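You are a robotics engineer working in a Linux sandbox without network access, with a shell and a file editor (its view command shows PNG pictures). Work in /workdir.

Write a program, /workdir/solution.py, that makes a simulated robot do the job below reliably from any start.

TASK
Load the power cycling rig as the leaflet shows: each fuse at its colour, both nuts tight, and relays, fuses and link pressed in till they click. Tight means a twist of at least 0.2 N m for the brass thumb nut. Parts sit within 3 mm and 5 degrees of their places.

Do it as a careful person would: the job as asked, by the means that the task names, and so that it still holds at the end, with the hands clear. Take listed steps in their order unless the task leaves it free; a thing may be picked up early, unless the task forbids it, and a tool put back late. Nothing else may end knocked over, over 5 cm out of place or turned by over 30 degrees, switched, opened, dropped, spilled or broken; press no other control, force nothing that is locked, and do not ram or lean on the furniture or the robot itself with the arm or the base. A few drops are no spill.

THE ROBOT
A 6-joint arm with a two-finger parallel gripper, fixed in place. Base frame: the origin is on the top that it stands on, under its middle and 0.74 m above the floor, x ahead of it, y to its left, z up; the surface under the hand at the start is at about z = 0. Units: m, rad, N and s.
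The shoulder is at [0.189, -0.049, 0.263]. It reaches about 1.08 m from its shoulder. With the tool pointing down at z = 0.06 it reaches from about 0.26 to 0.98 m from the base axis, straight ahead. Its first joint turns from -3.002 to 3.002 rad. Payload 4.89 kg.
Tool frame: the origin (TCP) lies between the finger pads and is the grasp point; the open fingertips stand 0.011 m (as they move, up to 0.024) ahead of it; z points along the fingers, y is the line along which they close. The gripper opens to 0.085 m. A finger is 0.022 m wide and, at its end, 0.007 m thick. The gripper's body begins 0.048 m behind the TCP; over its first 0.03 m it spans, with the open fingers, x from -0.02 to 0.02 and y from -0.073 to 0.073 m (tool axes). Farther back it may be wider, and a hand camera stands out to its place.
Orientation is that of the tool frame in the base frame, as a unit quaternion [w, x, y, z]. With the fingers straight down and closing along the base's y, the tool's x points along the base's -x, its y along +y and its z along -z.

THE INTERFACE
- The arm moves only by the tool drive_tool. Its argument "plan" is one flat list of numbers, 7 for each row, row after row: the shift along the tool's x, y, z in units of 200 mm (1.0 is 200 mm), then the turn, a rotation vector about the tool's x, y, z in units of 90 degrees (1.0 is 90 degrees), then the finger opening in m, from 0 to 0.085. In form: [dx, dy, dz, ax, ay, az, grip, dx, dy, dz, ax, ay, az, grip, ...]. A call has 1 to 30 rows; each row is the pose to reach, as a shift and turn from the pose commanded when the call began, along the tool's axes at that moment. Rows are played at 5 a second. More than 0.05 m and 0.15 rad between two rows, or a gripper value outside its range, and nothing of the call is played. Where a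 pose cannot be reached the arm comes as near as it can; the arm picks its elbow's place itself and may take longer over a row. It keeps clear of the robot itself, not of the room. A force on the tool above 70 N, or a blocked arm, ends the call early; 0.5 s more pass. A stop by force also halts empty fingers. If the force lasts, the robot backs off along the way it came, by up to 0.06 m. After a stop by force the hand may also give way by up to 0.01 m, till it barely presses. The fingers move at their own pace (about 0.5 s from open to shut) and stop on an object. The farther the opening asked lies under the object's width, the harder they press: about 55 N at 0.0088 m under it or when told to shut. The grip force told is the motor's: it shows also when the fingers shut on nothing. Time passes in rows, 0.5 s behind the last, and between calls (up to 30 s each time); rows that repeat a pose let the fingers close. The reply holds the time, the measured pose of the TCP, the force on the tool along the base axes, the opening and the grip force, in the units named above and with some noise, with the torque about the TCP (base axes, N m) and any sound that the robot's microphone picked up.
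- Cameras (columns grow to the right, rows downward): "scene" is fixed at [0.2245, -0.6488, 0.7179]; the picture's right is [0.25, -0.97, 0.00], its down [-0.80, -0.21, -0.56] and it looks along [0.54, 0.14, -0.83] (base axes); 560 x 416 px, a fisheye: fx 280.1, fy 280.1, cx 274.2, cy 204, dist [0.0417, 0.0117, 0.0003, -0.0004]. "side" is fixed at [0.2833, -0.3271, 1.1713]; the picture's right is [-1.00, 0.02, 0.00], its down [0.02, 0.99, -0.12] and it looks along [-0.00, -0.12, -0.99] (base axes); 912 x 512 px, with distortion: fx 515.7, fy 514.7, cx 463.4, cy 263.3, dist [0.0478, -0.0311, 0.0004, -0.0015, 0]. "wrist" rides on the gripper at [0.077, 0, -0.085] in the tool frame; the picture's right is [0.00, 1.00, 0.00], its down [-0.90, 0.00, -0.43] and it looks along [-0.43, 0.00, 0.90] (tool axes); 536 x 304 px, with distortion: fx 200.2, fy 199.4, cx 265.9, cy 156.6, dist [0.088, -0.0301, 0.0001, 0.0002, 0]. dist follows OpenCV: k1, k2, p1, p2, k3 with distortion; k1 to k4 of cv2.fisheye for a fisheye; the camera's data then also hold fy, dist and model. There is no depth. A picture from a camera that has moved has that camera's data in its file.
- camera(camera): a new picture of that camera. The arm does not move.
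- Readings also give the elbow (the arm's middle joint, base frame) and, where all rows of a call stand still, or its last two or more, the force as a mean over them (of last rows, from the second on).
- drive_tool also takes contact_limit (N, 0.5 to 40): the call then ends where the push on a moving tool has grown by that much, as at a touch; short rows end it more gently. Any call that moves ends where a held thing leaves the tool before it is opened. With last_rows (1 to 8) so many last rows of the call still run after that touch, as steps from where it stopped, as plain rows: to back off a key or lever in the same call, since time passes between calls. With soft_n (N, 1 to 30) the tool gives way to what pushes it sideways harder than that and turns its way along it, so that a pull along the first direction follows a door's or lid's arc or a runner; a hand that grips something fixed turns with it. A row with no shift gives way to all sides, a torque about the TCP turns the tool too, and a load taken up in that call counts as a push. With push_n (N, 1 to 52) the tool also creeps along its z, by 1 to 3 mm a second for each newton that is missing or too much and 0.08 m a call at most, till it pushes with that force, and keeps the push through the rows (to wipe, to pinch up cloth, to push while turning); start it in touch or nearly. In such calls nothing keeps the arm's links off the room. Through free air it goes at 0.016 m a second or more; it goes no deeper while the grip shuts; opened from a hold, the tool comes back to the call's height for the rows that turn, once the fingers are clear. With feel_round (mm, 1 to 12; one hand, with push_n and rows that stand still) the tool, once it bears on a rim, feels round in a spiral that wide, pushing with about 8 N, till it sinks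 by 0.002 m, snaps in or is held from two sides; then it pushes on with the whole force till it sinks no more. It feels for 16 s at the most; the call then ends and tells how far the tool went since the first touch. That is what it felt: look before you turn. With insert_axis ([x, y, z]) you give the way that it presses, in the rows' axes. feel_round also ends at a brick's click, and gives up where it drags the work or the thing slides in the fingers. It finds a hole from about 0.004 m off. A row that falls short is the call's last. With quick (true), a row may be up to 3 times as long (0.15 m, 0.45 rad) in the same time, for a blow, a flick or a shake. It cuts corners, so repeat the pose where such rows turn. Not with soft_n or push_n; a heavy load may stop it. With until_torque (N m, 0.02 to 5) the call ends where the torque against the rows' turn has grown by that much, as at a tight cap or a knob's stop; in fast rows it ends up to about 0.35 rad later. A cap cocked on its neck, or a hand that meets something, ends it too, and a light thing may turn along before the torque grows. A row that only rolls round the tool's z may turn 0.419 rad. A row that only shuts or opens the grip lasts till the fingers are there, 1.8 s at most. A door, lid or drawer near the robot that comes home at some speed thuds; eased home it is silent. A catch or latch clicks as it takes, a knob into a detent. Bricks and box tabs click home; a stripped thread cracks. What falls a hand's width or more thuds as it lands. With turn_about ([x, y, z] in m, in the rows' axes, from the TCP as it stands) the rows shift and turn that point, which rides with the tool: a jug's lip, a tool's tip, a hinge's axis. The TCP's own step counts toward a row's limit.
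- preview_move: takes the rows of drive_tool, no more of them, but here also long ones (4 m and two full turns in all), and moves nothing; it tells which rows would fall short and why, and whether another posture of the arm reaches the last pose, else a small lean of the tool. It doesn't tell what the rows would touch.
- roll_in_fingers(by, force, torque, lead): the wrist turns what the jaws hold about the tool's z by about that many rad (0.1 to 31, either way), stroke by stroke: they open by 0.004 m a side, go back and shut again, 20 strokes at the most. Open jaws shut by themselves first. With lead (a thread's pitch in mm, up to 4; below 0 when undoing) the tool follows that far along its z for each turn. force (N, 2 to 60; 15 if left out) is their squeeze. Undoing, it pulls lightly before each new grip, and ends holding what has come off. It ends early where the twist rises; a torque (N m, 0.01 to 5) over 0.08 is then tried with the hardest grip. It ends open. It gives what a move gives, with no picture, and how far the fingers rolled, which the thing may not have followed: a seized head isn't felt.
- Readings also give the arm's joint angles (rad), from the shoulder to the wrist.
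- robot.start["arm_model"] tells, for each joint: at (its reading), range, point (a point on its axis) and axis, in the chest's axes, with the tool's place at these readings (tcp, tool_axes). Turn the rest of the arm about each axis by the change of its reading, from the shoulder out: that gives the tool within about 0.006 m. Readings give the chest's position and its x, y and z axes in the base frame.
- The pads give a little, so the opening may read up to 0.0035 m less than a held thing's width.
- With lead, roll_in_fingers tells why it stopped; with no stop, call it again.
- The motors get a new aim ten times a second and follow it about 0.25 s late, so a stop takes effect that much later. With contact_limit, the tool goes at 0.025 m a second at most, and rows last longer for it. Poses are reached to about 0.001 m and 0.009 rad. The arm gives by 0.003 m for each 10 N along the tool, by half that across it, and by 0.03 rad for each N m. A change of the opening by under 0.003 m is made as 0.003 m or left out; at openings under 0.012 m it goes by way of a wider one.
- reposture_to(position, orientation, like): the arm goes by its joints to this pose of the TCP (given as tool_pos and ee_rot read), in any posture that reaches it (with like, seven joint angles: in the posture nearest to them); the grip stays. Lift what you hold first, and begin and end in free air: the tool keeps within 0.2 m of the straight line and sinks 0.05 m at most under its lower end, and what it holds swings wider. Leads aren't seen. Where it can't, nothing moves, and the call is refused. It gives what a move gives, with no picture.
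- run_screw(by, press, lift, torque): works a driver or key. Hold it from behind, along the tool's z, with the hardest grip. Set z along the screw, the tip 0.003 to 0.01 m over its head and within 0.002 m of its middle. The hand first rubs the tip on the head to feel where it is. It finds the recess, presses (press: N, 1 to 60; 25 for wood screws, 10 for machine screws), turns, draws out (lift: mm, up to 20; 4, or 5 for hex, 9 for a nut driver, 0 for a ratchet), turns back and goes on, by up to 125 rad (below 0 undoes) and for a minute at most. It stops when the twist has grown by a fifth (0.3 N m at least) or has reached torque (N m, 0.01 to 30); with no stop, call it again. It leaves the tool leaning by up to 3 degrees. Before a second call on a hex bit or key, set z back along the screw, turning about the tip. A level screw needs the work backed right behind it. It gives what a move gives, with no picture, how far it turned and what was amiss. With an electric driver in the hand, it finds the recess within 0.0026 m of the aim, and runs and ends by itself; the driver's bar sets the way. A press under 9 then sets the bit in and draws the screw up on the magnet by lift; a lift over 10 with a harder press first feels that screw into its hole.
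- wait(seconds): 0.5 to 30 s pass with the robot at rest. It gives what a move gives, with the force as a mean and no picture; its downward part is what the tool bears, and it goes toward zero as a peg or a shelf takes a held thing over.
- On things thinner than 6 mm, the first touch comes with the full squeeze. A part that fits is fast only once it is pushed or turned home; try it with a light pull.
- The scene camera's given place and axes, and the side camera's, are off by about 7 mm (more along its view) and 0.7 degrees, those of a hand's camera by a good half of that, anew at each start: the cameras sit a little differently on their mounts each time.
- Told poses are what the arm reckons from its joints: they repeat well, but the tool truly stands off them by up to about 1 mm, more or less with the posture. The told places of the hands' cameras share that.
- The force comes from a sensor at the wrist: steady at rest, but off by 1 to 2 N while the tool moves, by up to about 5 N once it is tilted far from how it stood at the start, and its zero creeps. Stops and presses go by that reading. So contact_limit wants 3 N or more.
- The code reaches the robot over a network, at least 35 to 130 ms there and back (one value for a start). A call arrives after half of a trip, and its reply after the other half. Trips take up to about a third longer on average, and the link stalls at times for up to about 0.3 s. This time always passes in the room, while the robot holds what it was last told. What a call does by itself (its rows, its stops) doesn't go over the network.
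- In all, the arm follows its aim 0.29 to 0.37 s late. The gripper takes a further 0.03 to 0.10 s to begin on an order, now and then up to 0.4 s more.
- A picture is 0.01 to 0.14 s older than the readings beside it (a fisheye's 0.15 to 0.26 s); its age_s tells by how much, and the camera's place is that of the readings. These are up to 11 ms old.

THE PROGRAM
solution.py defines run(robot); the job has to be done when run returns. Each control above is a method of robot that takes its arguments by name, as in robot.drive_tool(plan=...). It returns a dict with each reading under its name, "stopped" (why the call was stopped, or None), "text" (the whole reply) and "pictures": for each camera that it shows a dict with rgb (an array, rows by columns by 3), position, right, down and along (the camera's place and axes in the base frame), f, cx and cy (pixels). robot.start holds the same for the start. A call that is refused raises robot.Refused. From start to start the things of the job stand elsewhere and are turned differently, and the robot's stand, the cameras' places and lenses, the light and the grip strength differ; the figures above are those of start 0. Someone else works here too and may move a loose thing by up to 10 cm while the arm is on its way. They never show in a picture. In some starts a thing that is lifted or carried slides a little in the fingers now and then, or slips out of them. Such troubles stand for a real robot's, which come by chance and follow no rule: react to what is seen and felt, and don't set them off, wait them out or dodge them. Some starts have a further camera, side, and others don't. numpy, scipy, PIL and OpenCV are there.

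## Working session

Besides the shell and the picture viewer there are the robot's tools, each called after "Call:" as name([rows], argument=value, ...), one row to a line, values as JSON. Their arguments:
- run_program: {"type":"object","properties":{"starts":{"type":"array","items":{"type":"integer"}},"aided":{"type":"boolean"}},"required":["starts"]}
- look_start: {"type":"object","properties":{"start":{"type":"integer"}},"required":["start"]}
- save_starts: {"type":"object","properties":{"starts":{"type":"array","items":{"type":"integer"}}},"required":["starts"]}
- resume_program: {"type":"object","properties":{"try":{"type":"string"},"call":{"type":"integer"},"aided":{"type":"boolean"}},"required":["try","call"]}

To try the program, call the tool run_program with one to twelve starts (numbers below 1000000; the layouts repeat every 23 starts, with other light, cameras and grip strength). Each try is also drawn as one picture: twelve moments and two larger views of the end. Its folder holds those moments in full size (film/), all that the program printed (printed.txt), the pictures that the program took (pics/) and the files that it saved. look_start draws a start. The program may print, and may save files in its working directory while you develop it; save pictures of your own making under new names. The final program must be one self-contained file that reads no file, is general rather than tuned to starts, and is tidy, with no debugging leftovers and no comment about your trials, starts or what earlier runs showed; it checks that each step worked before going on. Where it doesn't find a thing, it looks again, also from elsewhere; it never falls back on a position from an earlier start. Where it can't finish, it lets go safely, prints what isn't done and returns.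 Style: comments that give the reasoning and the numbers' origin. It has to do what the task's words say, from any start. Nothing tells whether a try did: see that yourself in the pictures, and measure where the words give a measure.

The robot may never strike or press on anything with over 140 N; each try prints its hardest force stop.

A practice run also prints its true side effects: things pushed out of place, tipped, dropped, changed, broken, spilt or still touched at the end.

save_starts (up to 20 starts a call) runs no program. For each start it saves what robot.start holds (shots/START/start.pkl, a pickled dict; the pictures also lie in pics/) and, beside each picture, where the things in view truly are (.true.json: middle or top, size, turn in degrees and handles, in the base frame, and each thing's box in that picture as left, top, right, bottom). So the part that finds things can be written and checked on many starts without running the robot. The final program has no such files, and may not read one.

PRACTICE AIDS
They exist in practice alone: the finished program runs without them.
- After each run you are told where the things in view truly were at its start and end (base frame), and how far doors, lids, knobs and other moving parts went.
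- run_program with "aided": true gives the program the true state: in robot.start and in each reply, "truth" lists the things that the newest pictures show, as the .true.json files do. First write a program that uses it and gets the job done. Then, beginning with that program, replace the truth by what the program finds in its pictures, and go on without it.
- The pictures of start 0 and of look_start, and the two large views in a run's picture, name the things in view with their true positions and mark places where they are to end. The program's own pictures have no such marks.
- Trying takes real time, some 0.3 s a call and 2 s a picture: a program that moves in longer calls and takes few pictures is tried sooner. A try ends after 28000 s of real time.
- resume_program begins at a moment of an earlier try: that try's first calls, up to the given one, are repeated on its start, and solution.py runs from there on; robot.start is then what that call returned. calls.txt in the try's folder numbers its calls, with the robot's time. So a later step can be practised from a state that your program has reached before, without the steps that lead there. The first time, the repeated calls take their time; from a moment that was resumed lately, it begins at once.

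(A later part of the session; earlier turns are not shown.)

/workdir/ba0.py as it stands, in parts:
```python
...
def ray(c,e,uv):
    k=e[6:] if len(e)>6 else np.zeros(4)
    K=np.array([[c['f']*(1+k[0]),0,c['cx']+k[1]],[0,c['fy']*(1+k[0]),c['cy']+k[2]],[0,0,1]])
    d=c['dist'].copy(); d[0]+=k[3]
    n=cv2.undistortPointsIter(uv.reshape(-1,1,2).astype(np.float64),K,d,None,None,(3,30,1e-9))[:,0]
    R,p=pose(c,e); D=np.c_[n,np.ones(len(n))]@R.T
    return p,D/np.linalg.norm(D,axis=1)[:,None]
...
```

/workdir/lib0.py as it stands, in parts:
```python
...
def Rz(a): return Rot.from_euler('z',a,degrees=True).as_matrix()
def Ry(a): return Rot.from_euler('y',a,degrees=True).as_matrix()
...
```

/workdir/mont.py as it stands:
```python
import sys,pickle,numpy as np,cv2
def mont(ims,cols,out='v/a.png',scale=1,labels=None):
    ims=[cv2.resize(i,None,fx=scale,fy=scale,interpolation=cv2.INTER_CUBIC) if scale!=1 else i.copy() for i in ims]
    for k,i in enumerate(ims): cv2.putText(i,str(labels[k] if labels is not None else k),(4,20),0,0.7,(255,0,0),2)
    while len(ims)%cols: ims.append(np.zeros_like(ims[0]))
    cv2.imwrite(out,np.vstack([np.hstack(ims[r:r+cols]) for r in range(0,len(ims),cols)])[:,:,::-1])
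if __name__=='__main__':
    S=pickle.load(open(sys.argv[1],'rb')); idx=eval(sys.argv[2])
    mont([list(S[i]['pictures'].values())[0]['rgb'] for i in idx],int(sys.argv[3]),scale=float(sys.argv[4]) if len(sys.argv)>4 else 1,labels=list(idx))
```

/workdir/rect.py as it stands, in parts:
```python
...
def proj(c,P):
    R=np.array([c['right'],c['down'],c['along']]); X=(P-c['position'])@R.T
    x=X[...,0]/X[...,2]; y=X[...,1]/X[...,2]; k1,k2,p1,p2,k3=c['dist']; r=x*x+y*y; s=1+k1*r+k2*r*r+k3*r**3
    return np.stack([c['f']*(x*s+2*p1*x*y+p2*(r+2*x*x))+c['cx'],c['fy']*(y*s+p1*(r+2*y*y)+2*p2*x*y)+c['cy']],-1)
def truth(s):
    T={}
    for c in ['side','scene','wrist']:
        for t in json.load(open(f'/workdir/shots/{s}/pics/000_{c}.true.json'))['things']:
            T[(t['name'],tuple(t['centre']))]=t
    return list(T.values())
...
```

```bash
cd /workdir; python3 -c "
from lib0 import *
S=pickle.load(open('runs/005_start0/shots.pkl','rb'))
def off(c,r):
    Rc=np.array([c['right'],c['down'],c['along']]).T
    R=Rc@Rz(-90)@Ry(25.463)
    return (c['position']-R@[0.077,0,-0.0841]-r['tool_pos'])*1000
for s in S[::2]:
    r=s['read']; print(r['tool_pos'],np.round(r['joint angles'],1),off(s['pictures']['wrist'],r).round(1))
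for s in range(0,23,3):
    d=pickle.load(open(f'shots/{s}/start.pkl','rb')); c=d['pictures']['wrist']; print(d['tool_pos'],off(c,d).round(1), (np.array(d['arm_model']['tcp'])+[0,0,0.263]-d['tool_pos']).round(4)*1000)
"; sed -i 's/^C=\[s.*/C=[s["pictures"]["wrist"] for s in S]\nif len(sys.argv)>1:\n    for c,s in zip(C,S): c["position"]=np.array(s["read"]["tool_pos"])+np.array([c["right"],c["down"],c["along"]]).T@Rot.from_euler("ZY",[-90,25.463],degrees=True).as_matrix()@[0.077,0,-0.0841]/; s/np.save(.e0.npy.,e)/np.save("e0.npy" if len(sys.argv)==1 else "e0t.npy",e)/' ba0.py; python3 ba0.py t| sed 's/np.float64//g'
```

```text
[0.3604, -0.6501, 0.1998] [-1.2  0.7  0.   1.3  1.9  1.8 -1.2] [-0.7  0.   0.2]
[0.3603, -0.2003, 0.2] [-0.8 -0.   0.   2.3  2.   1.8 -0.8] [-0.8 -0.  -0.4]
[0.471, -0.1704, 0.0548] [-0.7  0.4  0.   2.3  2.7  1.6 -0.7] [-1.1  0.1 -0.3]
[0.4702, -0.3596, 0.0544] [-1.   0.5  0.   2.   2.6  1.6 -1. ] [-0.5 -0.1  0. ]
[0.4702, -0.6003, 0.0548] [-1.2  0.8  0.   1.4  2.3  1.6 -1.2] [-0.9 -0.  -0.2]
[0.3899, -0.72, 0.0548] [-1.3  1.   0.   1.2  2.1  1.6 -1.3] [-1.   0.1 -0. ]
[0.3906, -0.4702, 0.0551] [-1.2  0.6  0.   1.9  2.5  1.6 -1.2] [-1.1 -0.  -0.1]
[0.3903, -0.26, 0.0552] [-1.   0.4  0.   2.4  2.8  1.6 -1. ] [-1.1  0.1 -0.3]
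[0.3906, -0.0806, 0.055] [-0.6  0.3  0.   2.6  2.9  1.6 -0.6] [-0.9  0.1 -0.1]
[0.3402, -0.44, 0.0596] [-1.3  0.5  0.   2.1  2.6  1.6 -1.3] [-0.7 -0.  -0.2]
[0.2708, -0.5306, 0.0994] [-1.4  0.5  0.   1.9  2.4  1.6 -1.4] [-1.   0.2  0.2]
[0.2705, -0.3503, 0.0998] [-1.4  0.2  0.   2.4  2.6  1.6 -1.4] [-0.8  0.1 -0.1]
[0.2503, -0.4399, 0.0993] [-1.4  0.3  0.   2.2  2.5  1.6  0.1] [-0.8 -0.1 -0.1]
[0.2301, -0.5502, 0.1001] [-1.4  0.5  0.   1.9  2.4  1.7  1.7] [-0.9 -0.1 -0.2]
[0.2295, -0.3301, 0.0999] [-1.3  0.2  0.   2.4  2.6  1.7  1.8] [-0.9  0.1  0.2]
[0.3604, -0.2007, 0.0644] [-0.8  0.3  0.   2.5  2.7  1.7  1.8] [-1.5  0.2  0.2]
[0.3605, -0.4004, 0.065] [-1.1  0.5  0.   2.1  2.6  1.7  1.5] [-1.1  0.1 -0.1]
[-0.0905, -0.7705, 0.3004] [-0.9 -0.1 -0.1] [ 0.3 -0.1 -0.1]
[0.0089, -0.6441, 0.3533] [ 0.4 -0.6  0.3] [ 0.1 -0.1  0. ]
[-0.0336, -0.5595, 0.3576] [0.9 0.2 0.1] [0.  0.1 0.2]
[0.5404, -0.226, 0.2885] [ 0.5 -0.4  0.2] [-0.1  0.2  0.1]
[0.2285, -0.3792, 0.3272] [ 0.8 -0.3 -0. ] [0.1 0.  0.2]
[0.3504, -0.2562, 0.3451] [-0.6 -0.2  0. ] [ 0.   0.2 -0.1]
[0.3689, -0.3777, 0.3573] [-0.4 -0.6 -0. ] [0.1 0.  0.3]
[0.0774, -0.6341, 0.3285] [-0.1 -1.   0.1] [ 0.1 -0.1  0. ]
115 2315
[-0.0035  0.0044 -0.0043  0.0035 -0.0033  0.0001  0.      0.      0.      0.    ] 0.17876032253049923
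[((30.5), 24), ((31.0), 99), ((31.5), 664), ((32.0), 807), ((32.5), 125), ((33.0), 24)]
[-0.0036  0.0045 -0.0044  0.0041 -0.0037 -0.      0.0011 -0.2653 -0.0993  0.0001] 0.17572266608950302
[((31.0), 84), ((31.5), 657), ((32.0), 853), ((32.5), 108), ((33.0), 27)]
```

```bash
cd /workdir
python3 -c "
from rect import *
ims=[]
for s in [0,1,3,4,6,8,9,10,11,15,17,20]:
    d=pickle.load(open(f'shots/{s}/start.pkl','rb')); c=d['pictures']['side']
    X,Y=np.meshgrid(np.arange(-0.2,0.4,0.002),np.arange(-0.95,0.15,0.002),indexing='ij')
    uv=proj(c,np.stack([X,Y,0*X],-1)).astype(np.float32)
    im=cv2.remap(c['rgb'],uv[...,0],uv[...,1],cv2.INTER_CUBIC)
    for x in range(0,300,50): im[x,::3]=(255,0,0)
    for x in range(25,550,50): im[::3,x]=(255,0,0)
    ims.append(im)
mont(ims,3,labels=[0,1,3,4,6,8,9,10,11,15,17,20])
"
```

```text
(no output)
```

View /workdir/v/a.png

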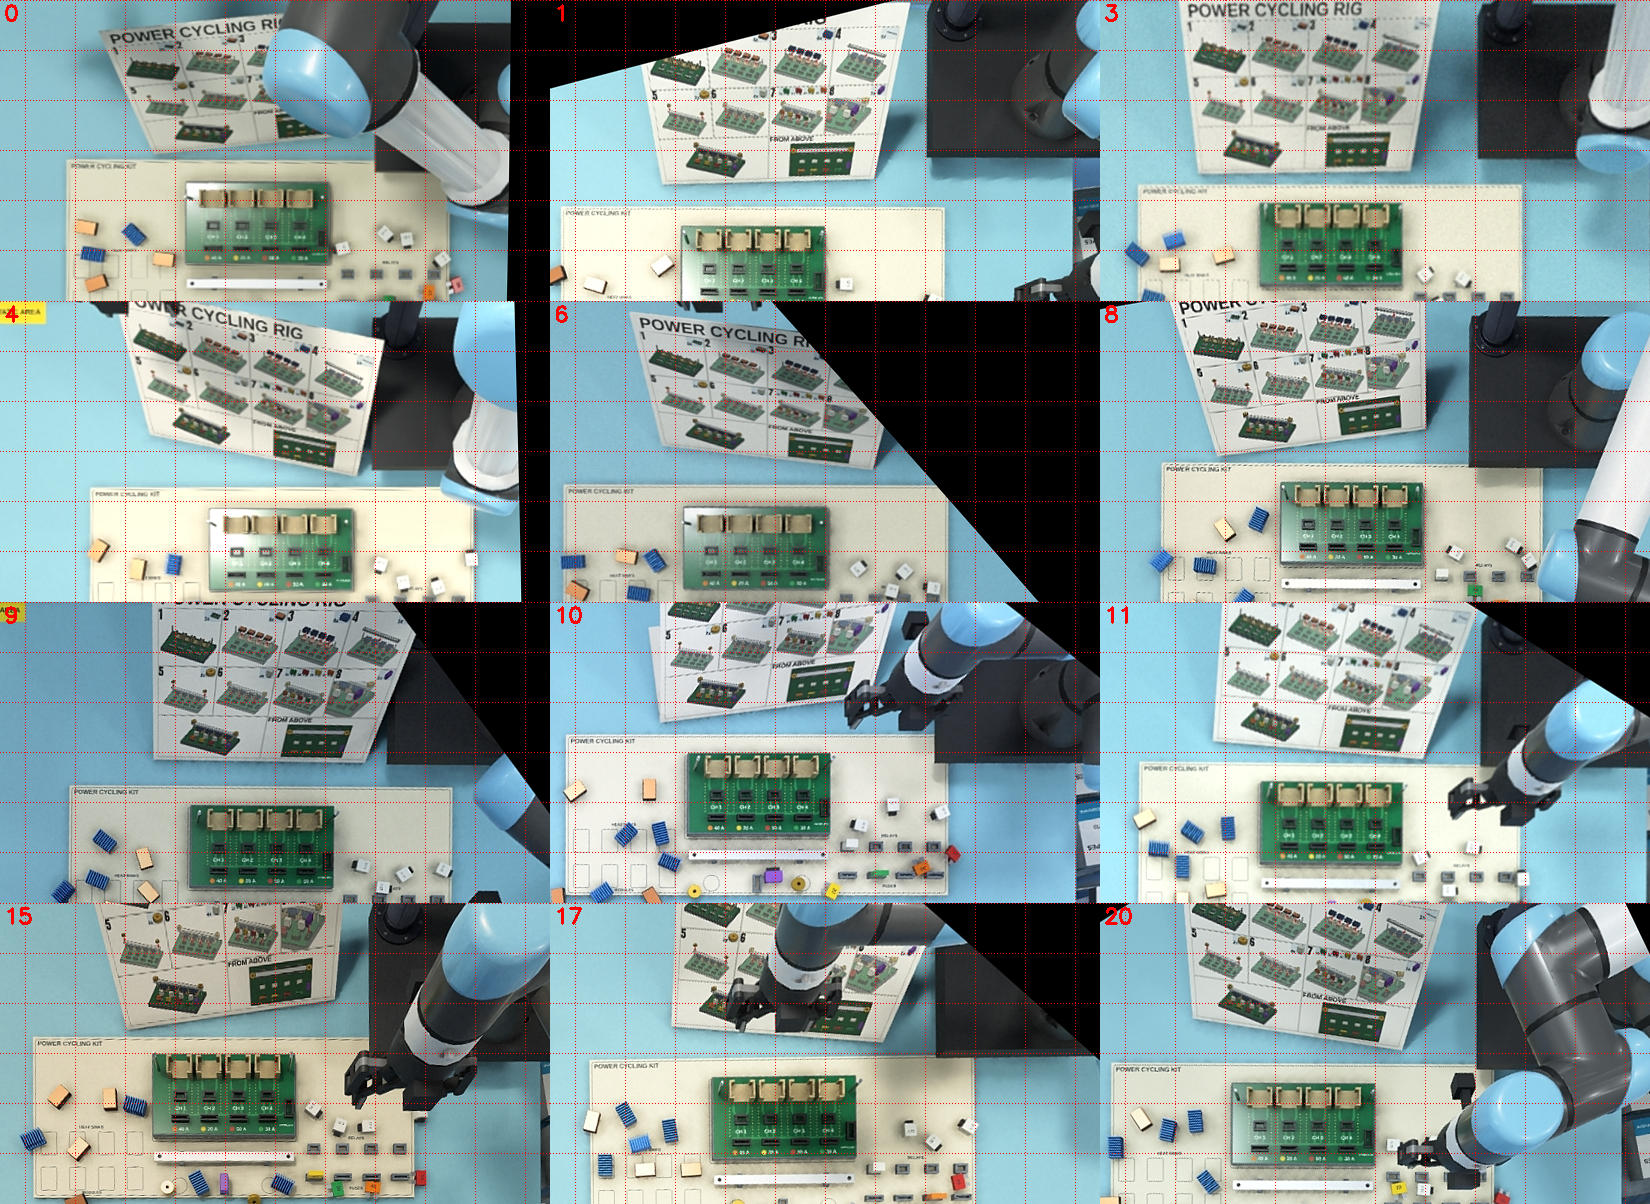

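```bash
cd /workdir
mkdir -p src; cat > build.py <<'EOF'
import glob
open('/workdir/main.py','w').write('\n\n'.join(open(f).read().rstrip()+'\n' for f in sorted(glob.glob('/workdir/src/*.py'))))
EOF
cat > src/00_head.py <<'EOF'
"""Load the power cycling rig as its leaflet shows."""
import itertools

import cv2
import numpy as np
from scipy.spatial.transform import Rotation

MM = 0.001
DEG = np.pi / 180
UP = np.array([0.0, 0.0, 1.0])


# ---------------------------------------------------------------- poses (4 x 4)

def pose(position=(0, 0, 0), rotation=None):
    out = np.eye(4)
    out[:3, 3] = position
    if rotation is not None:
        out[:3, :3] = rotation
    return out


def turn(rotvec):
    return cv2.Rodrigues(np.asarray(rotvec, float))[0]


def rotvec_of(rotation):
    return Rotation.from_matrix(rotation).as_rotvec()


def yawed(angle):
    return turn(UP * angle)


def inverse(frame):
    return pose(-frame[:3, :3].T @ frame[:3, 3], frame[:3, :3].T)


def apply(frame, points):
    return np.asarray(points) @ frame[:3, :3].T + frame[:3, 3]


def shifted(frame, shift):
    """The frame moved by a shift given in the base axes."""
    return pose(frame[:3, 3] + shift, frame[:3, :3])


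def nudged(frame, step):
    """The frame moved by a shift and a rotation vector given in its own axes."""
    return frame @ pose(step[:3], turn(step[3:]))


def unit(vectors):
    return vectors / np.maximum(np.linalg.norm(vectors, axis=-1, keepdims=True), 1e-12)


def angle_between(a, b):
    return np.arccos(np.clip(np.sum(unit(a) * unit(b), axis=-1), -1, 1))


def swing(a, b):
    """Rotation vector of the shortest turn from direction a to direction b."""
    return unit(np.cross(a, b)) * angle_between(a, b)


def facing_down(yaw, pitch=0.0, roll=0.0):
    """Tool axes with the camera's side towards `yaw`; a positive pitch raises the camera."""
    return yawed(yaw) @ np.diag([1.0, -1.0, -1.0]) @ turn([0, pitch, 0]) @ turn([roll, 0, 0])
EOF
cat > src/20_kin.py <<'EOF'
# ---------------------------------------------------------------- the arm's reach

# Read off robot.start["arm_model"]: a UR5e, elbow up, as it stands at the start.
SHOULDER = np.array([0.06, 0.0, 0.263])
UPPER_ARM, FOREARM, WRIST_SIDE, WRIST_LINK, WRIST_TO_TCP = 0.425, 0.392, 0.134, 0.100, 0.2421
# The model's ranges; the elbow and the second wrist joint also stay off their singular postures.
JOINT_LOW = np.array([-2.96, -1.65, 0.20, -1.15, 0.25, -3.05])
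JOINT_HIGH = np.array([2.96, 1.95, 2.86, 4.76, 2.89, 3.05])


def joints(tools):
    """Joint angles for tool poses (..., 4, 4), and the wrist's two joint centres."""
    x, y, z, tcp = (tools[..., :3, k] for k in range(4))
    wrist = tcp - WRIST_TO_TCP * z
    w = wrist - SHOULDER
    radius = np.maximum(np.hypot(w[..., 0], w[..., 1]), WRIST_SIDE)
    pan = np.arctan2(w[..., 1], w[..., 0]) - np.arcsin(WRIST_SIDE / radius)
    out = np.stack([np.cos(pan), np.sin(pan), 0 * pan], -1)
    side = np.cross(UP, out)
    link = unit(np.cross(z, side))
    reach, height = np.sum((w - WRIST_LINK * link) * out, -1), (w - WRIST_LINK * link)[..., 2]
    elbow = np.arccos(np.clip((reach ** 2 + height ** 2 - UPPER_ARM ** 2 - FOREARM ** 2)
                              / (2 * UPPER_ARM * FOREARM), -1, 1))
    lift = np.arctan2(reach, height) - np.arctan2(FOREARM * np.sin(elbow), UPPER_ARM + FOREARM * np.cos(elbow))
    bend = lift + elbow + np.arctan2(link[..., 2], np.sum(link * out, -1))
    roll = np.arctan2(np.sum(y * link, -1), -np.sum(x * link, -1))
    angles = np.stack([pan, lift, elbow, bend, angle_between(z, side), roll], -1)
    return angles, np.stack([wrist, wrist - WRIST_LINK * link], -2)


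def joint_room(tools):
    """How far (rad) the nearest joint is from its end; below 0 the pose is out of reach."""
    angles = joints(tools)[0]
    return np.minimum(angles - JOINT_LOW, JOINT_HIGH - angles).min(-1)


def straight_rows(start, goal, step=0.045, turn_step=0.14):
    """Poses along a straight line, rolling the way round that the last joint allows."""
    tilt = swing(start[:3, 2], goal[:3, 2])
    shortest = rotvec_of((turn(tilt) @ start[:3, :3]).T @ goal[:3, :3])[2]
    shift = goal[:3, 3] - start[:3, 3]
    for roll in (shortest, shortest - np.copysign(2 * np.pi, shortest)):
        count = int(np.ceil(max(np.linalg.norm(shift) / step, np.hypot(np.linalg.norm(tilt), roll) / turn_step, 1)))
        rows = np.array([pose(start[:3, 3] + shift * s, turn(tilt * s) @ start[:3, :3] @ yawed(roll * s))
                         for s in np.arange(count + 1) / count])
        if np.abs(np.diff(joints(rows)[0][:, 5])).max() < np.pi:
            break
    return rows[1:]
EOF
python3 build.py; cat > dev.py <<'EOF'
import sys,pickle,time
sys.path.insert(0,'/workdir')
from main import *
from rect import truth
np.set_printoptions(precision=4,suppress=True,linewidth=200)
def layout_of(robot):
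    return int(np.argmin([np.linalg.norm(np.array(pickle.load(open(f'/workdir/shots/{s}/start.pkl','rb'))['tool_pos'])-robot.start['tool_pos']) for s in range(23)]))
def rig_of(s):
    b=[t for t in truth(s) if t['name']=='clamp bar'][0]['centre']; return pose([b[0]-0.12,b[1],0])
def tool_of(r):
    w,x,y,z=r['ee_rot']; return pose(r['tool_pos'],Rotation.from_quat([x,y,z,w]).as_matrix())
class Dev:
    def __init__(s,robot): s.r=robot; s.last=robot.start; s.g=0.085; s.shots=[]
    @property
    def T(s): return tool_of(s.last)
    def play(s,rows,g=None,**kw):
        s.g=s.g if g is None else g
        for k in range(0,len(rows),30):
            base=s.T if k==0 else rows[k-1]; plan=[]
            for T in rows[k:k+30]:
                D=inverse(base)@T; plan+=[*(D[:3,3]/0.2),*(rotvec_of(D[:3,:3])/(np.pi/2)),s.g]
            s.last=s.r.drive_tool(plan=[float(x) for x in plan],**kw)
            if s.last['stopped'] or 'out of reach' in s.last['text']:
                print('STOP',s.last['stopped'],[l for l in s.last['text'].split('\n') if 'reach' in l]); break
        return s.last
    def go(s,T,g=None,hold=0,step=0.045,tstep=0.14,**kw):
        rows=list(straight_rows(s.T,T,step,tstep))
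        if len(rows)>21: 
            s.play(rows[:20],g,**kw); rows=list(straight_rows(s.T,T,step,tstep))
        return s.play(rows+[T]*hold,g,**kw)
    def shot(s,tag=None,cam='wrist'):
        r=s.r.camera(camera=cam); r['read']={k:v for k,v in s.last.items() if k!='pictures'}; r['tag']=tag; s.shots.append(r); return r
    def save(s): pickle.dump(s.shots,open('shots.pkl','wb'))
    def say(s,t=''):
        r=s.last; print(t,r['time'],r['tool_pos'],'F',r['ft_force'],'M',r['wrist_torque'],'w',r['opening'],r['grip_force'],r['stopped'],{k:v for k,v in r.items() if k not in ('stopped','text','time','tool_pos','ee_rot','ft_force','mean force','wrist_torque','opening','grip_force','joint angles','elbow',"joints allow a turn about the tool's z of",'chest position','chest axes','pictures','truth')})
CAM=pose([0.077,0,-0.0841],turn([0,-25.463*DEG,0])@yawed(90*DEG))
def within_reach(T):
    for k in range(60):
        if joint_room(T)>0.08: return T
        d=unit(T[:3,3]*[1,1,0]); T=shifted(T,d*0.01*(1 if np.hypot(*T[:2,3])<0.5 else -1))
    print('unreachable'); return T
EOF
cat > solution.py <<'EOF'
import sys
sys.path.insert(0,'/workdir')
from dev import *
def run(robot):
    t0=time.time()
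    a=Dev(robot); L=layout_of(robot); rig=rig_of(L); print('layout',L)
    def look(T,tag): a.go(within_reach(T),hold=2,step=0.12,tstep=0.35,quick=True); a.shot(tag)
    T=a.T; T[2,3]=0.36; a.go(T)
    look(pose([0.42,-0.46,0.34],facing_down(np.pi,20*DEG)),'over')
    c=apply(rig,[0.01,0,0.0316]); pan=joints(pose(c+[0,0,0.1],facing_down(np.pi)))[0][0]
    for yaw,pitch,roll in ((315,5,15),(225,-12,0),(135,25,-15),(45,-5,0)):
        R=facing_down(pan+yaw*DEG,pitch*DEG,roll*DEG); C=R@CAM[:3,:3]
        look(pose(c-C@unit(np.array([0,-0.25,1]))*0.18-R@CAM[:3,3],R),'cal')
    for x,pitch,ys in ((0.02,0,(0.32,0.16,0,-0.16,-0.32)),(0.21,25,(-0.38,-0.23,-0.08,0.08,0.23,0.38))):
        for y in ys:
            R=facing_down(np.pi,pitch*DEG)
            look(pose(apply(rig,[x,y,0.23])-R@CAM[:3,3],R),'survey')
    a.save(); print(time.time()-t0)
EOF
```

```text
(no output)
```

Call:
run_program(starts=[0,5,13,15])

```text
start 0: the program ran to its end; ended at 33 s after 33 calls; force stops 0; side effects: none; picture: runs/008_start0/film.png
truly, at the start (base frame, m): test module middle [0.255, -0.777, 0.015], turned -100.0 degrees; heat sink middle [0.269, -0.682, 0.019], turned 45.0 degrees; test module middle [0.317, -0.624, 0.015], turned 83.0 degrees; heat sink middle [0.308, -0.762, 0.019], turned 80.0 degrees; test module middle [0.451, -0.59, 0.013], turned 46.0 degrees; heat sink middle [0.45, -0.727, 0.017], turned 171.0 degrees; test module middle [0.365, -0.757, 0.015], turned 109.0 degrees; heat sink middle [0.444, -0.642, 0.018], turned -174.0 degrees; clamp bar middle [0.364, -0.44, 0.021], turned 90.0 degrees; plug-in relay middle [0.295, -0.276, 0.016], turned -165.0 degrees; orange fuse middle [0.38, -0.107, 0.013], turned 176.0 degrees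; plug-in relay middle [0.267, -0.187, 0.016], turned -45.0 degrees; yellow fuse middle [0.429, -0.245, 0.013], turned -54.0 degrees; plug-in relay middle [0.278, -0.147, 0.016], turned -82.0 degrees; red fuse middle [0.367, -0.05, 0.01], turned -161.0 degrees; plug-in relay middle [0.316, -0.08, 0.016], turned -141.0 degrees
truly, at the end (base frame, m): test module middle [0.255, -0.777, 0.015], turned -100.0 degrees; heat sink middle [0.269, -0.682, 0.019], turned 45.0 degrees; test module middle [0.317, -0.624, 0.015], turned 83.0 degrees; heat sink middle [0.308, -0.762, 0.019], turned 80.0 degrees; test module middle [0.451, -0.59, 0.013], turned 46.0 degrees; heat sink middle [0.45, -0.727, 0.017], turned 171.0 degrees; test module middle [0.365, -0.757, 0.015], turned 109.0 degrees; heat sink middle [0.444, -0.642, 0.018], turned -174.0 degrees; clamp bar middle [0.364, -0.44, 0.021], turned 90.0 degrees; plug-in relay middle [0.295, -0.276, 0.016], turned -165.0 degrees; orange fuse middle [0.38, -0.107, 0.013], turned 176.0 degrees; plug-in relay middle [0.267, -0.187, 0.016], turned -45.0 degrees; yellow fuse middle [0.429, -0.245, 0.013], turned -54.0 degrees; plug-in relay middle [0.278, -0.147, 0.016], turned -82.0 degrees; red fuse middle [0.367, -0.05, 0.01], turned -161.0 degrees; plug-in relay middle [0.316, -0.08, 0.016], turned -141.0 degrees
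layout 0
74.55590796470642

start 5: the program ran to its end; ended at 30 s after 33 calls; force stops 0; side effects: none; picture: runs/008_start5/film.png
truly, at the start (base frame, m): test module middle [0.344, -0.879, 0.015], turned -66.0 degrees; heat sink middle [0.367, -0.792, 0.019], turned -114.0 degrees; test module middle [0.376, -0.725, 0.015], turned -88.0 degrees; heat sink middle [0.432, -0.775, 0.019], turned 180.0 degrees; test module middle [0.478, -0.861, 0.015], turned -126.0 degrees; heat sink middle [0.509, -0.741, 0.019], turned 63.0 degrees; test module middle [0.549, -0.918, 0.013], turned 167.0 degrees; heat sink middle [0.426, -0.926, 0.018], turned -97.0 degrees; clamp bar middle [0.464, -0.54, 0.021], turned 90.0 degrees; plug-in relay middle [0.407, -0.372, 0.016], turned -118.0 degrees; orange fuse middle [0.531, -0.222, 0.012], turned 73.0 degrees; plug-in relay middle [0.395, -0.275, 0.016], turned -121.0 degrees; yellow fuse middle [0.525, -0.355, 0.012], turned -2.0 degrees; plug-in relay middle [0.445, -0.248, 0.026], turned 90.0 degrees; red fuse middle [0.527, -0.157, 0.012], turned 134.0 degrees; plug-in relay middle [0.381, -0.147, 0.012], turned 118.0 degrees
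truly, at the end (base frame, m): test module middle [0.344, -0.879, 0.015], turned -66.0 degrees; heat sink middle [0.367, -0.792, 0.019], turned -114.0 degrees; test module middle [0.376, -0.725, 0.015], turned -88.0 degrees; heat sink middle [0.432, -0.775, 0.019], turned 180.0 degrees; test module middle [0.478, -0.861, 0.015], turned -126.0 degrees; heat sink middle [0.509, -0.741, 0.019], turned 63.0 degrees; test module middle [0.549, -0.918, 0.013], turned 167.0 degrees; heat sink middle [0.426, -0.926, 0.018], turned -97.0 degrees; clamp bar middle [0.464, -0.54, 0.021], turned 90.0 degrees; plug-in relay middle [0.407, -0.372, 0.016], turned -118.0 degrees; orange fuse middle [0.531, -0.222, 0.012], turned 73.0 degrees; plug-in relay middle [0.395, -0.275, 0.016], turned -121.0 degrees; yellow fuse middle [0.525, -0.355, 0.012], turned -2.0 degrees; plug-in relay middle [0.445, -0.248, 0.026], turned 90.0 degrees; red fuse middle [0.527, -0.157, 0.012], turned 134.0 degrees; plug-in relay middle [0.381, -0.147, 0.012], turned 118.0 degrees
layout 5
63.30113649368286

start 13: the program ran to its end; ended at 31 s after 33 calls; force stops 0; side effects: none; picture: runs/008_start13/film.png
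truly, at the start (base frame, m): test module middle [0.43, -0.57, 0.015], turned -81.0 degrees; heat sink middle [0.415, -0.763, 0.019], turned -37.0 degrees; test module middle [0.475, -0.677, 0.015], turned -158.0 degrees; heat sink middle [0.503, -0.768, 0.019], turned -162.0 degrees; test module middle [0.571, -0.767, 0.015], turned 123.0 degrees; heat sink middle [0.414, -0.705, 0.019], turned 24.0 degrees; test module middle [0.407, -0.647, 0.015], turned 59.0 degrees; heat sink middle [0.559, -0.628, 0.019], turned 159.0 degrees; clamp bar middle [0.514, -0.39, 0.021], turned 90.0 degrees; plug-in relay middle [0.458, -0.209, 0.016], turned 35.0 degrees; orange fuse middle [0.586, -0.068, 0.012], turned -154.0 degrees; plug-in relay middle [0.483, -0.129, 0.016], turned 94.0 degrees; yellow fuse middle [0.579, -0.19, 0.013], turned 117.0 degrees; plug-in relay middle [0.451, -0.084, 0.016], turned 72.0 degrees; red fuse middle [0.591, -0.016, 0.013], turned 90.0 degrees; plug-in relay middle [0.516, -0.06, 0.016], turned -22.0 degrees
truly, at the end (base frame, m): test module middle [0.43, -0.57, 0.015], turned -81.0 degrees; heat sink middle [0.415, -0.763, 0.019], turned -37.0 degrees; test module middle [0.475, -0.677, 0.015], turned -158.0 degrees; heat sink middle [0.503, -0.768, 0.019], turned -162.0 degrees; test module middle [0.571, -0.767, 0.015], turned 123.0 degrees; heat sink middle [0.414, -0.705, 0.019], turned 24.0 degrees; test module middle [0.407, -0.647, 0.015], turned 59.0 degrees; heat sink middle [0.559, -0.628, 0.019], turned 159.0 degrees; clamp bar middle [0.514, -0.39, 0.021], turned 90.0 degrees; plug-in relay middle [0.458, -0.209, 0.016], turned 35.0 degrees; orange fuse middle [0.586, -0.068, 0.012], turned -154.0 degrees; plug-in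 relay middle [0.483, -0.129, 0.016], turned 94.0 degrees; yellow fuse middle [0.579, -0.19, 0.013], turned 117.0 degrees; plug-in relay middle [0.451, -0.084, 0.016], turned 72.0 degrees; red fuse middle [0.591, -0.016, 0.013], turned 90.0 degrees; plug-in relay middle [0.516, -0.06, 0.016], turned -22.0 degrees
layout 13
66.48421120643616

start 15: the program ran to its end; ended at 30 s after 33 calls; force stops 0; side effects: none; picture: runs/008_start15/film.png
truly, at the start (base frame, m): test module middle [0.193, -0.815, 0.015], turned 139.0 degrees; heat sink middle [0.367, -0.375, 0.019], turned 64.0 degrees; test module middle [0.296, -0.777, 0.015], turned -42.0 degrees; heat sink middle [0.213, -0.665, 0.019], turned 74.0 degrees; test module middle [0.198, -0.715, 0.015], turned 2.0 degrees; heat sink middle [0.365, -0.54, 0.019], turned 27.0 degrees; test module middle [0.402, -0.783, 0.012], turned -71.0 degrees; heat sink middle [0.278, -0.865, 0.019], turned -67.0 degrees; clamp bar middle [0.314, -0.49, 0.021], turned 90.0 degrees; plug-in relay middle [0.22, -0.311, 0.016], turned -39.0 degrees; orange fuse middle [0.377, -0.196, 0.013], turned -97.0 degrees; plug-in relay middle [0.255, -0.262, 0.016], turned -109.0 degrees; yellow fuse middle [0.352, -0.312, 0.026], turned 90.0 degrees; plug-in relay middle [0.253, -0.209, 0.016], turned -177.0 degrees; red fuse middle [0.351, -0.103, 0.008], turned -179.0 degrees; plug-in relay middle [0.226, -0.099, 0.012], turned -84.0 degrees
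truly, at the end (base frame, m): test module middle [0.193, -0.815, 0.015], turned 139.0 degrees; heat sink middle [0.367, -0.375, 0.019], turned 64.0 degrees; test module middle [0.296, -0.777, 0.015], turned -42.0 degrees; heat sink middle [0.213, -0.665, 0.019], turned 74.0 degrees; test module middle [0.198, -0.715, 0.015], turned 2.0 degrees; heat sink middle [0.365, -0.54, 0.019], turned 27.0 degrees; test module middle [0.402, -0.783, 0.012], turned -71.0 degrees; heat sink middle [0.278, -0.865, 0.019], turned -67.0 degrees; clamp bar middle [0.314, -0.49, 0.021], turned 90.0 degrees; plug-in relay middle [0.22, -0.311, 0.016], turned -39.0 degrees; orange fuse middle [0.377, -0.196, 0.013], turned -97.0 degrees; plug-in relay middle [0.255, -0.262, 0.016], turned -109.0 degrees; yellow fuse middle [0.352, -0.312, 0.026], turned 90.0 degrees; plug-in relay middle [0.253, -0.209, 0.016], turned -177.0 degrees; red fuse middle [0.351, -0.103, 0.008], turned -179.0 degrees; plug-in relay middle [0.226, -0.099, 0.012], turned -84.0 degrees
layout 15
66.7597815990448
```

```bash
cd /workdir
python3 mont.py runs/008_start13/shots.pkl "[0,1,2,3,4,5,6,8,9,10,13,15]" 3
```

```text
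(no output)
```

View /workdir/v/a.png

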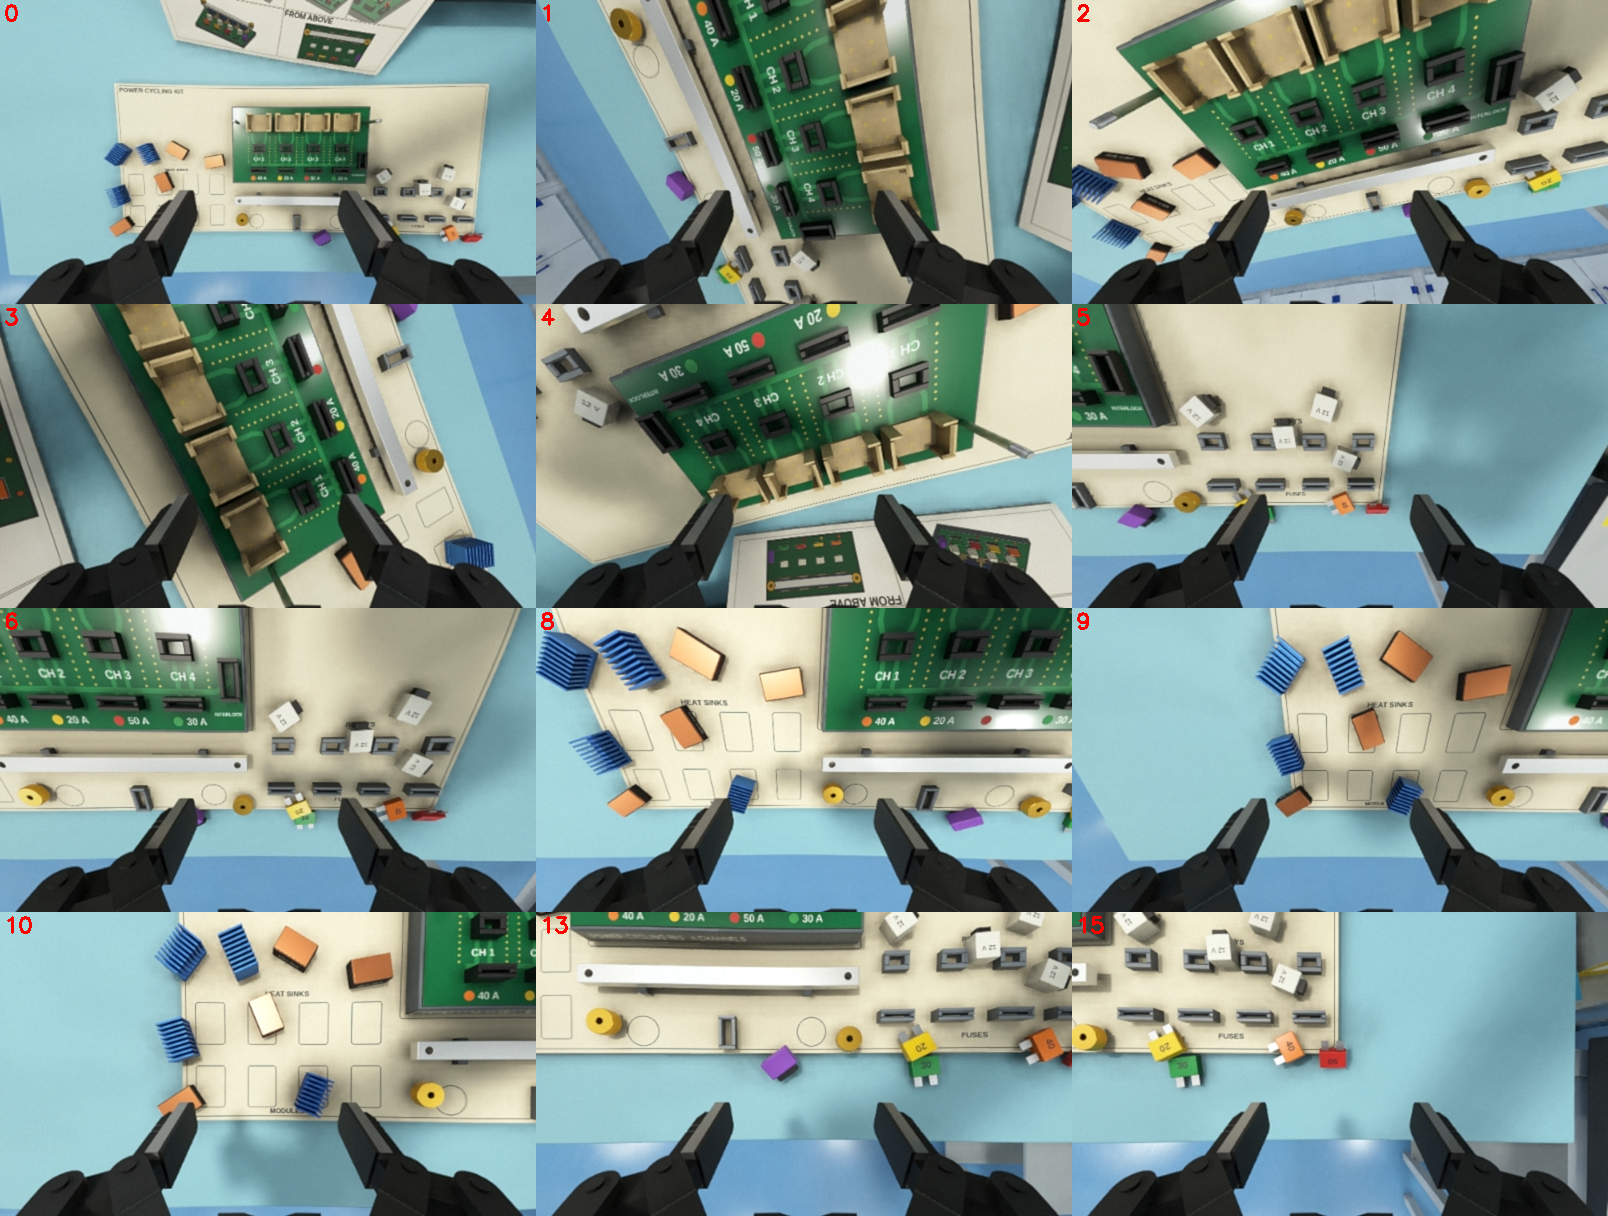

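```bash
cd /workdir; cat > src/30_view.py <<'EOF'
# ---------------------------------------------------------------- pictures

# The hand camera's told place in the tool frame (columns: right, down, along).
CAMERA = pose([0.077, 0, -0.0841], turn([0, -25.463 * DEG, 0]) @ yawed(90 * DEG))


def sample(image, pixels):
    """Bilinear values of an image at pixels (..., 2); 0 outside it."""
    flat = pixels.reshape(-1, 2).astype(np.float32)
    padded = np.resize(flat, (len(flat) // 512 + 1, 512, 2))  # remap limits a map's width and height
    values = cv2.remap(image, padded, None, cv2.INTER_LINEAR)
    return values.reshape((-1,) + image.shape[2:])[:len(flat)].reshape(pixels.shape[:-1] + image.shape[2:])


class Camera:
    """What is learnt about the hand camera during a run."""

    def __init__(self):
        self.mount_error = np.zeros(6)
        # The pictures' told places stand a steady millimetre or so off the told tool poses.
        self.offsets = []
        self.white = None


class View:
    """One picture of the hand camera, undistorted."""

    def __init__(self, camera, picture, tool_position, opening):
        self.camera, self.opening = camera, opening
        self.lens = np.array([[picture["f"], 0, picture["cx"]], [0, picture.get("fy", picture["f"]), picture["cy"]],
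                              [0, 0, 1]])
        rgb = np.asarray(picture["rgb"], np.float32)
        maps = cv2.initUndistortRectifyMap(self.lens, np.asarray(picture.get("dist", np.zeros(5)), float), None,
                                           self.lens, rgb.shape[1::-1], cv2.CV_32FC1)
        self.rgb = np.clip(cv2.remap(rgb, *maps, cv2.INTER_CUBIC), 0, 255)
        self.inside = cv2.erode(cv2.remap(np.ones(rgb.shape[:2], np.uint8), *maps, cv2.INTER_NEAREST),
                                np.ones((5, 5)), borderValue=0)
        axes = Rotation.from_matrix(np.column_stack([picture[k] for k in ("right", "down", "along")]))
        self.told_tool = pose(picture["position"], axes.as_matrix()) @ inverse(CAMERA)
        camera.offsets.append(self.told_tool[:3, 3] - tool_position)
        self.free = self.inside * (1 - self.outline_of(self.tool, hand_boxes(opening), 7))

    @property
    def tool(self):
        return shifted(self.told_tool, -np.mean(self.camera.offsets, 0))

    @property
    def frame(self):
        return nudged(self.tool @ CAMERA, self.camera.mount_error)

    def project(self, points, frame=None):
        local = apply(inverse(self.frame if frame is None else frame), points) @ self.lens.T
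        return local[..., :2] / np.maximum(local[..., 2:], 0.005)

    def outline_of(self, frame, boxes, grow):
        """Mask of the pixels that boxes (low and high corners in `frame`) cover."""
        mask = np.zeros(self.inside.shape, np.uint8)
        for box in boxes:
            corners = self.project(apply(frame, list(itertools.product(*np.transpose(box)))))
            cv2.fillConvexPoly(mask, cv2.convexHull(np.clip(corners, -5000, 5000).round().astype(np.int32)), 1)
        return cv2.dilate(mask, np.ones((grow, grow)))
EOF
cat > src/10_model.py <<'EOF'
# ---------------------------------------------------------------- the hand

PAD_HALF_WIDTH, PAD_LENGTH, FULL_OPENING = 0.011, 0.0375, 0.085


def fingertip(opening):
    """How far the fingertips stand ahead of the TCP: 11 mm open, 24 mm shut, on the links' arc."""
    return np.sqrt(0.0575 ** 2 - (opening / 2 - 0.0057) ** 2) - 0.033


def hand_boxes(opening):
    """Low and high corners of the fingers' links and the palm in the tool frame, the two pads first."""
    inner, tip = opening / 2 / MM, fingertip(opening) / MM
    side = [((-11, inner, tip - 37.5), (11, inner + 7, tip)),
            ((-8, inner + 7, tip - 44), (8, inner + 13, tip - 6)),
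            ((-14, inner, tip - 56), (14, inner + 15, tip - 38)),
            ((-14, inner + 15, tip - 58), (14, inner + 34, tip - 44)),
            ((-20, min(inner, 20), -70), (20, inner + 20, tip - 48)),
            ((-14, inner + 20, -90), (14, inner / 3 + 62, tip - 56))]
    boxes = [np.sort(np.array(box) * [1, sign, 1], 0) for box in side for sign in (1, -1)]
    return np.array(boxes + [((-20, -32, -70), (20, 32, -48))]) * MM


# ---------------------------------------------------------------- the rig

# Measured in the hand camera's pictures. The rig frame lies on the table under the board's middle,
# x towards the fuses, y along the channels.
BOARD_TOP, MAT_TOP = 0.0316, 0.008
CHANNELS = np.array([-84, -28, 28, 84]) * MM
VIAS = np.array([(x * MM, y + side * 22 * MM, BOARD_TOP) for y in CHANNELS for side in (-1, 1)
                 for x in range(-18, 37, 6)])
COLOUR_DOTS = np.array([(68 * MM, y - 12 * MM, BOARD_TOP) for y in CHANNELS])
EOF
cat > src/40_rig.py <<'EOF'
# ---------------------------------------------------------------- finding the rig

def plane_grid(frame, xs, ys, height):
    x, y = np.meshgrid(xs, ys, indexing="ij")
    return apply(frame, np.stack([x, y, np.full_like(x, height)], -1))


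def find_board(view):
    """The rig's rough pose from a wide view: a green slab with a tan strip of pockets. None if not seen."""
    cell = 0.003
    span = np.arange(-200, 201) * cell
    under = pose(view.frame[:3, 3] * [1, 1, 0])
    pixels = view.project(plane_grid(under, span, span, BOARD_TOP))
    red, green, blue = np.moveaxis(sample(view.rgb, pixels) + 1, -1, 0)
    is_green = (green > 1.35 * red) & (green > 1.12 * blue)
    seen = np.where(is_green, 1, -1).astype(np.float32) * sample(view.free, pixels)
    best = (0, None)
    for yaw in np.arange(0, 360, 3) * DEG:
        x, y, _ = np.moveaxis(np.abs(plane_grid(pose(rotation=yawed(-yaw)), span[140:261], span[140:261], 0)
                                     + [[[[0, 0, 0]]], [[[0.048, 0, 0]]]]), -1, 0)
        board = (x[0] < 0.077) & (y[0] < 0.137)
        pockets = (x[1] < 0.018) & (y[1] < 0.112)
        border = (x[0] < 0.092) & (y[0] < 0.152)
        pattern = (2.0 * (board & ~pockets) - border).astype(np.float32)
        _, score, _, (column, row) = cv2.minMaxLoc(cv2.matchTemplate(seen, pattern, cv2.TM_CCORR) / border.sum())
        if score > best[0]:
            best = (score, under @ pose([span[row + 60], span[column + 60], 0], yawed(yaw)))
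    return best[1] if best[0] > 0.4 else None


def spots(view):
    """Pixels of small bright yellow spots, as the board's vias are."""
    level = view.rgb[..., 0] + 0.5 * view.rgb[..., 1]
    peak = cv2.GaussianBlur(level, (0, 0), 0.9) - cv2.GaussianBlur(level, (0, 0), 2.2)
    ground = cv2.medianBlur(view.rgb.astype(np.uint8), 7).astype(np.float32)
    rows, columns = np.nonzero((peak == cv2.dilate(peak, np.ones((3, 3)))) & (peak > 6) & (view.free > 0)
                               & (ground[..., 1] > 1.2 * ground[..., 0])
                               & (view.rgb[..., 0] - ground[..., 0] > 1.2 * (view.rgb[..., 2] - ground[..., 2])))

    def vertex(before, after):
        return (after - before) / (2 * (2 * peak[rows, columns] - before - after) + 1e-6)
    return np.column_stack([columns + vertex(peak[rows, columns - 1], peak[rows, columns + 1]),
                            rows + vertex(peak[rows - 1, columns], peak[rows + 1, columns])])
EOF
python3 build.py; cat >> dev.py <<'EOF'
from mont import mont
def load(path,cam=None):
    S=pickle.load(open(f'/workdir/runs/{path}/shots.pkl','rb')); cam=cam or Camera(); V=[]
    for s in S:
        if 'wrist' not in s['pictures']: continue
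        r=s['read']; v=View(cam,s['pictures']['wrist'],np.array(r['tool_pos']),r['opening']); v.tag=s.get('tag'); V.append(v)
    return cam,V
def dots(im,uv,k=1,col=(255,0,0),r=1):
    for u in np.reshape(uv,(-1,2)):
        if abs(u).max()<3000: cv2.circle(im,tuple(np.round(((u+0.5)*k-0.5)*16).astype(int).tolist()),int(r*16),col,-1 if r<2 else 1,cv2.LINE_AA,4)
def big(v,k): return cv2.resize(v.rgb.astype(np.uint8),None,fx=k,fy=k,interpolation=cv2.INTER_CUBIC)
EOF
cat > t1.py <<'EOF'
from dev import *
ims=[]
for L in (0,5,13,15):
    cam,V=load(f'008_start{L}')
    t=time.time(); rig=find_board(V[0]); print(L,rig[:3,3]-rig_of(L)[:3,3],rotvec_of(rig[:3,:3])/DEG,time.time()-t)
    for v in V[1:4]:
        im=big(v,1); im[v.free==0]//=2; im[v.free==0,2]+=80; dots(im,spots(v),1,(255,0,255),2); dots(im,v.project(apply(rig,VIAS))); ims.append(im)
mont(ims,3)
EOF
python3 t1.py
```

```text
0 [0.001  0.0036 0.    ] [0. 0. 0.] 0.277268648147583
5 [-0.0003 -0.0035  0.    ] [0. 0. 0.] 0.2637031078338623
13 [-0.0025 -0.0011  0.    ] [0. 0. 0.] 0.25797557830810547
15 [-0.0036  0.0058  0.    ] [ 0.  0. -3.] 0.4539310932159424
```

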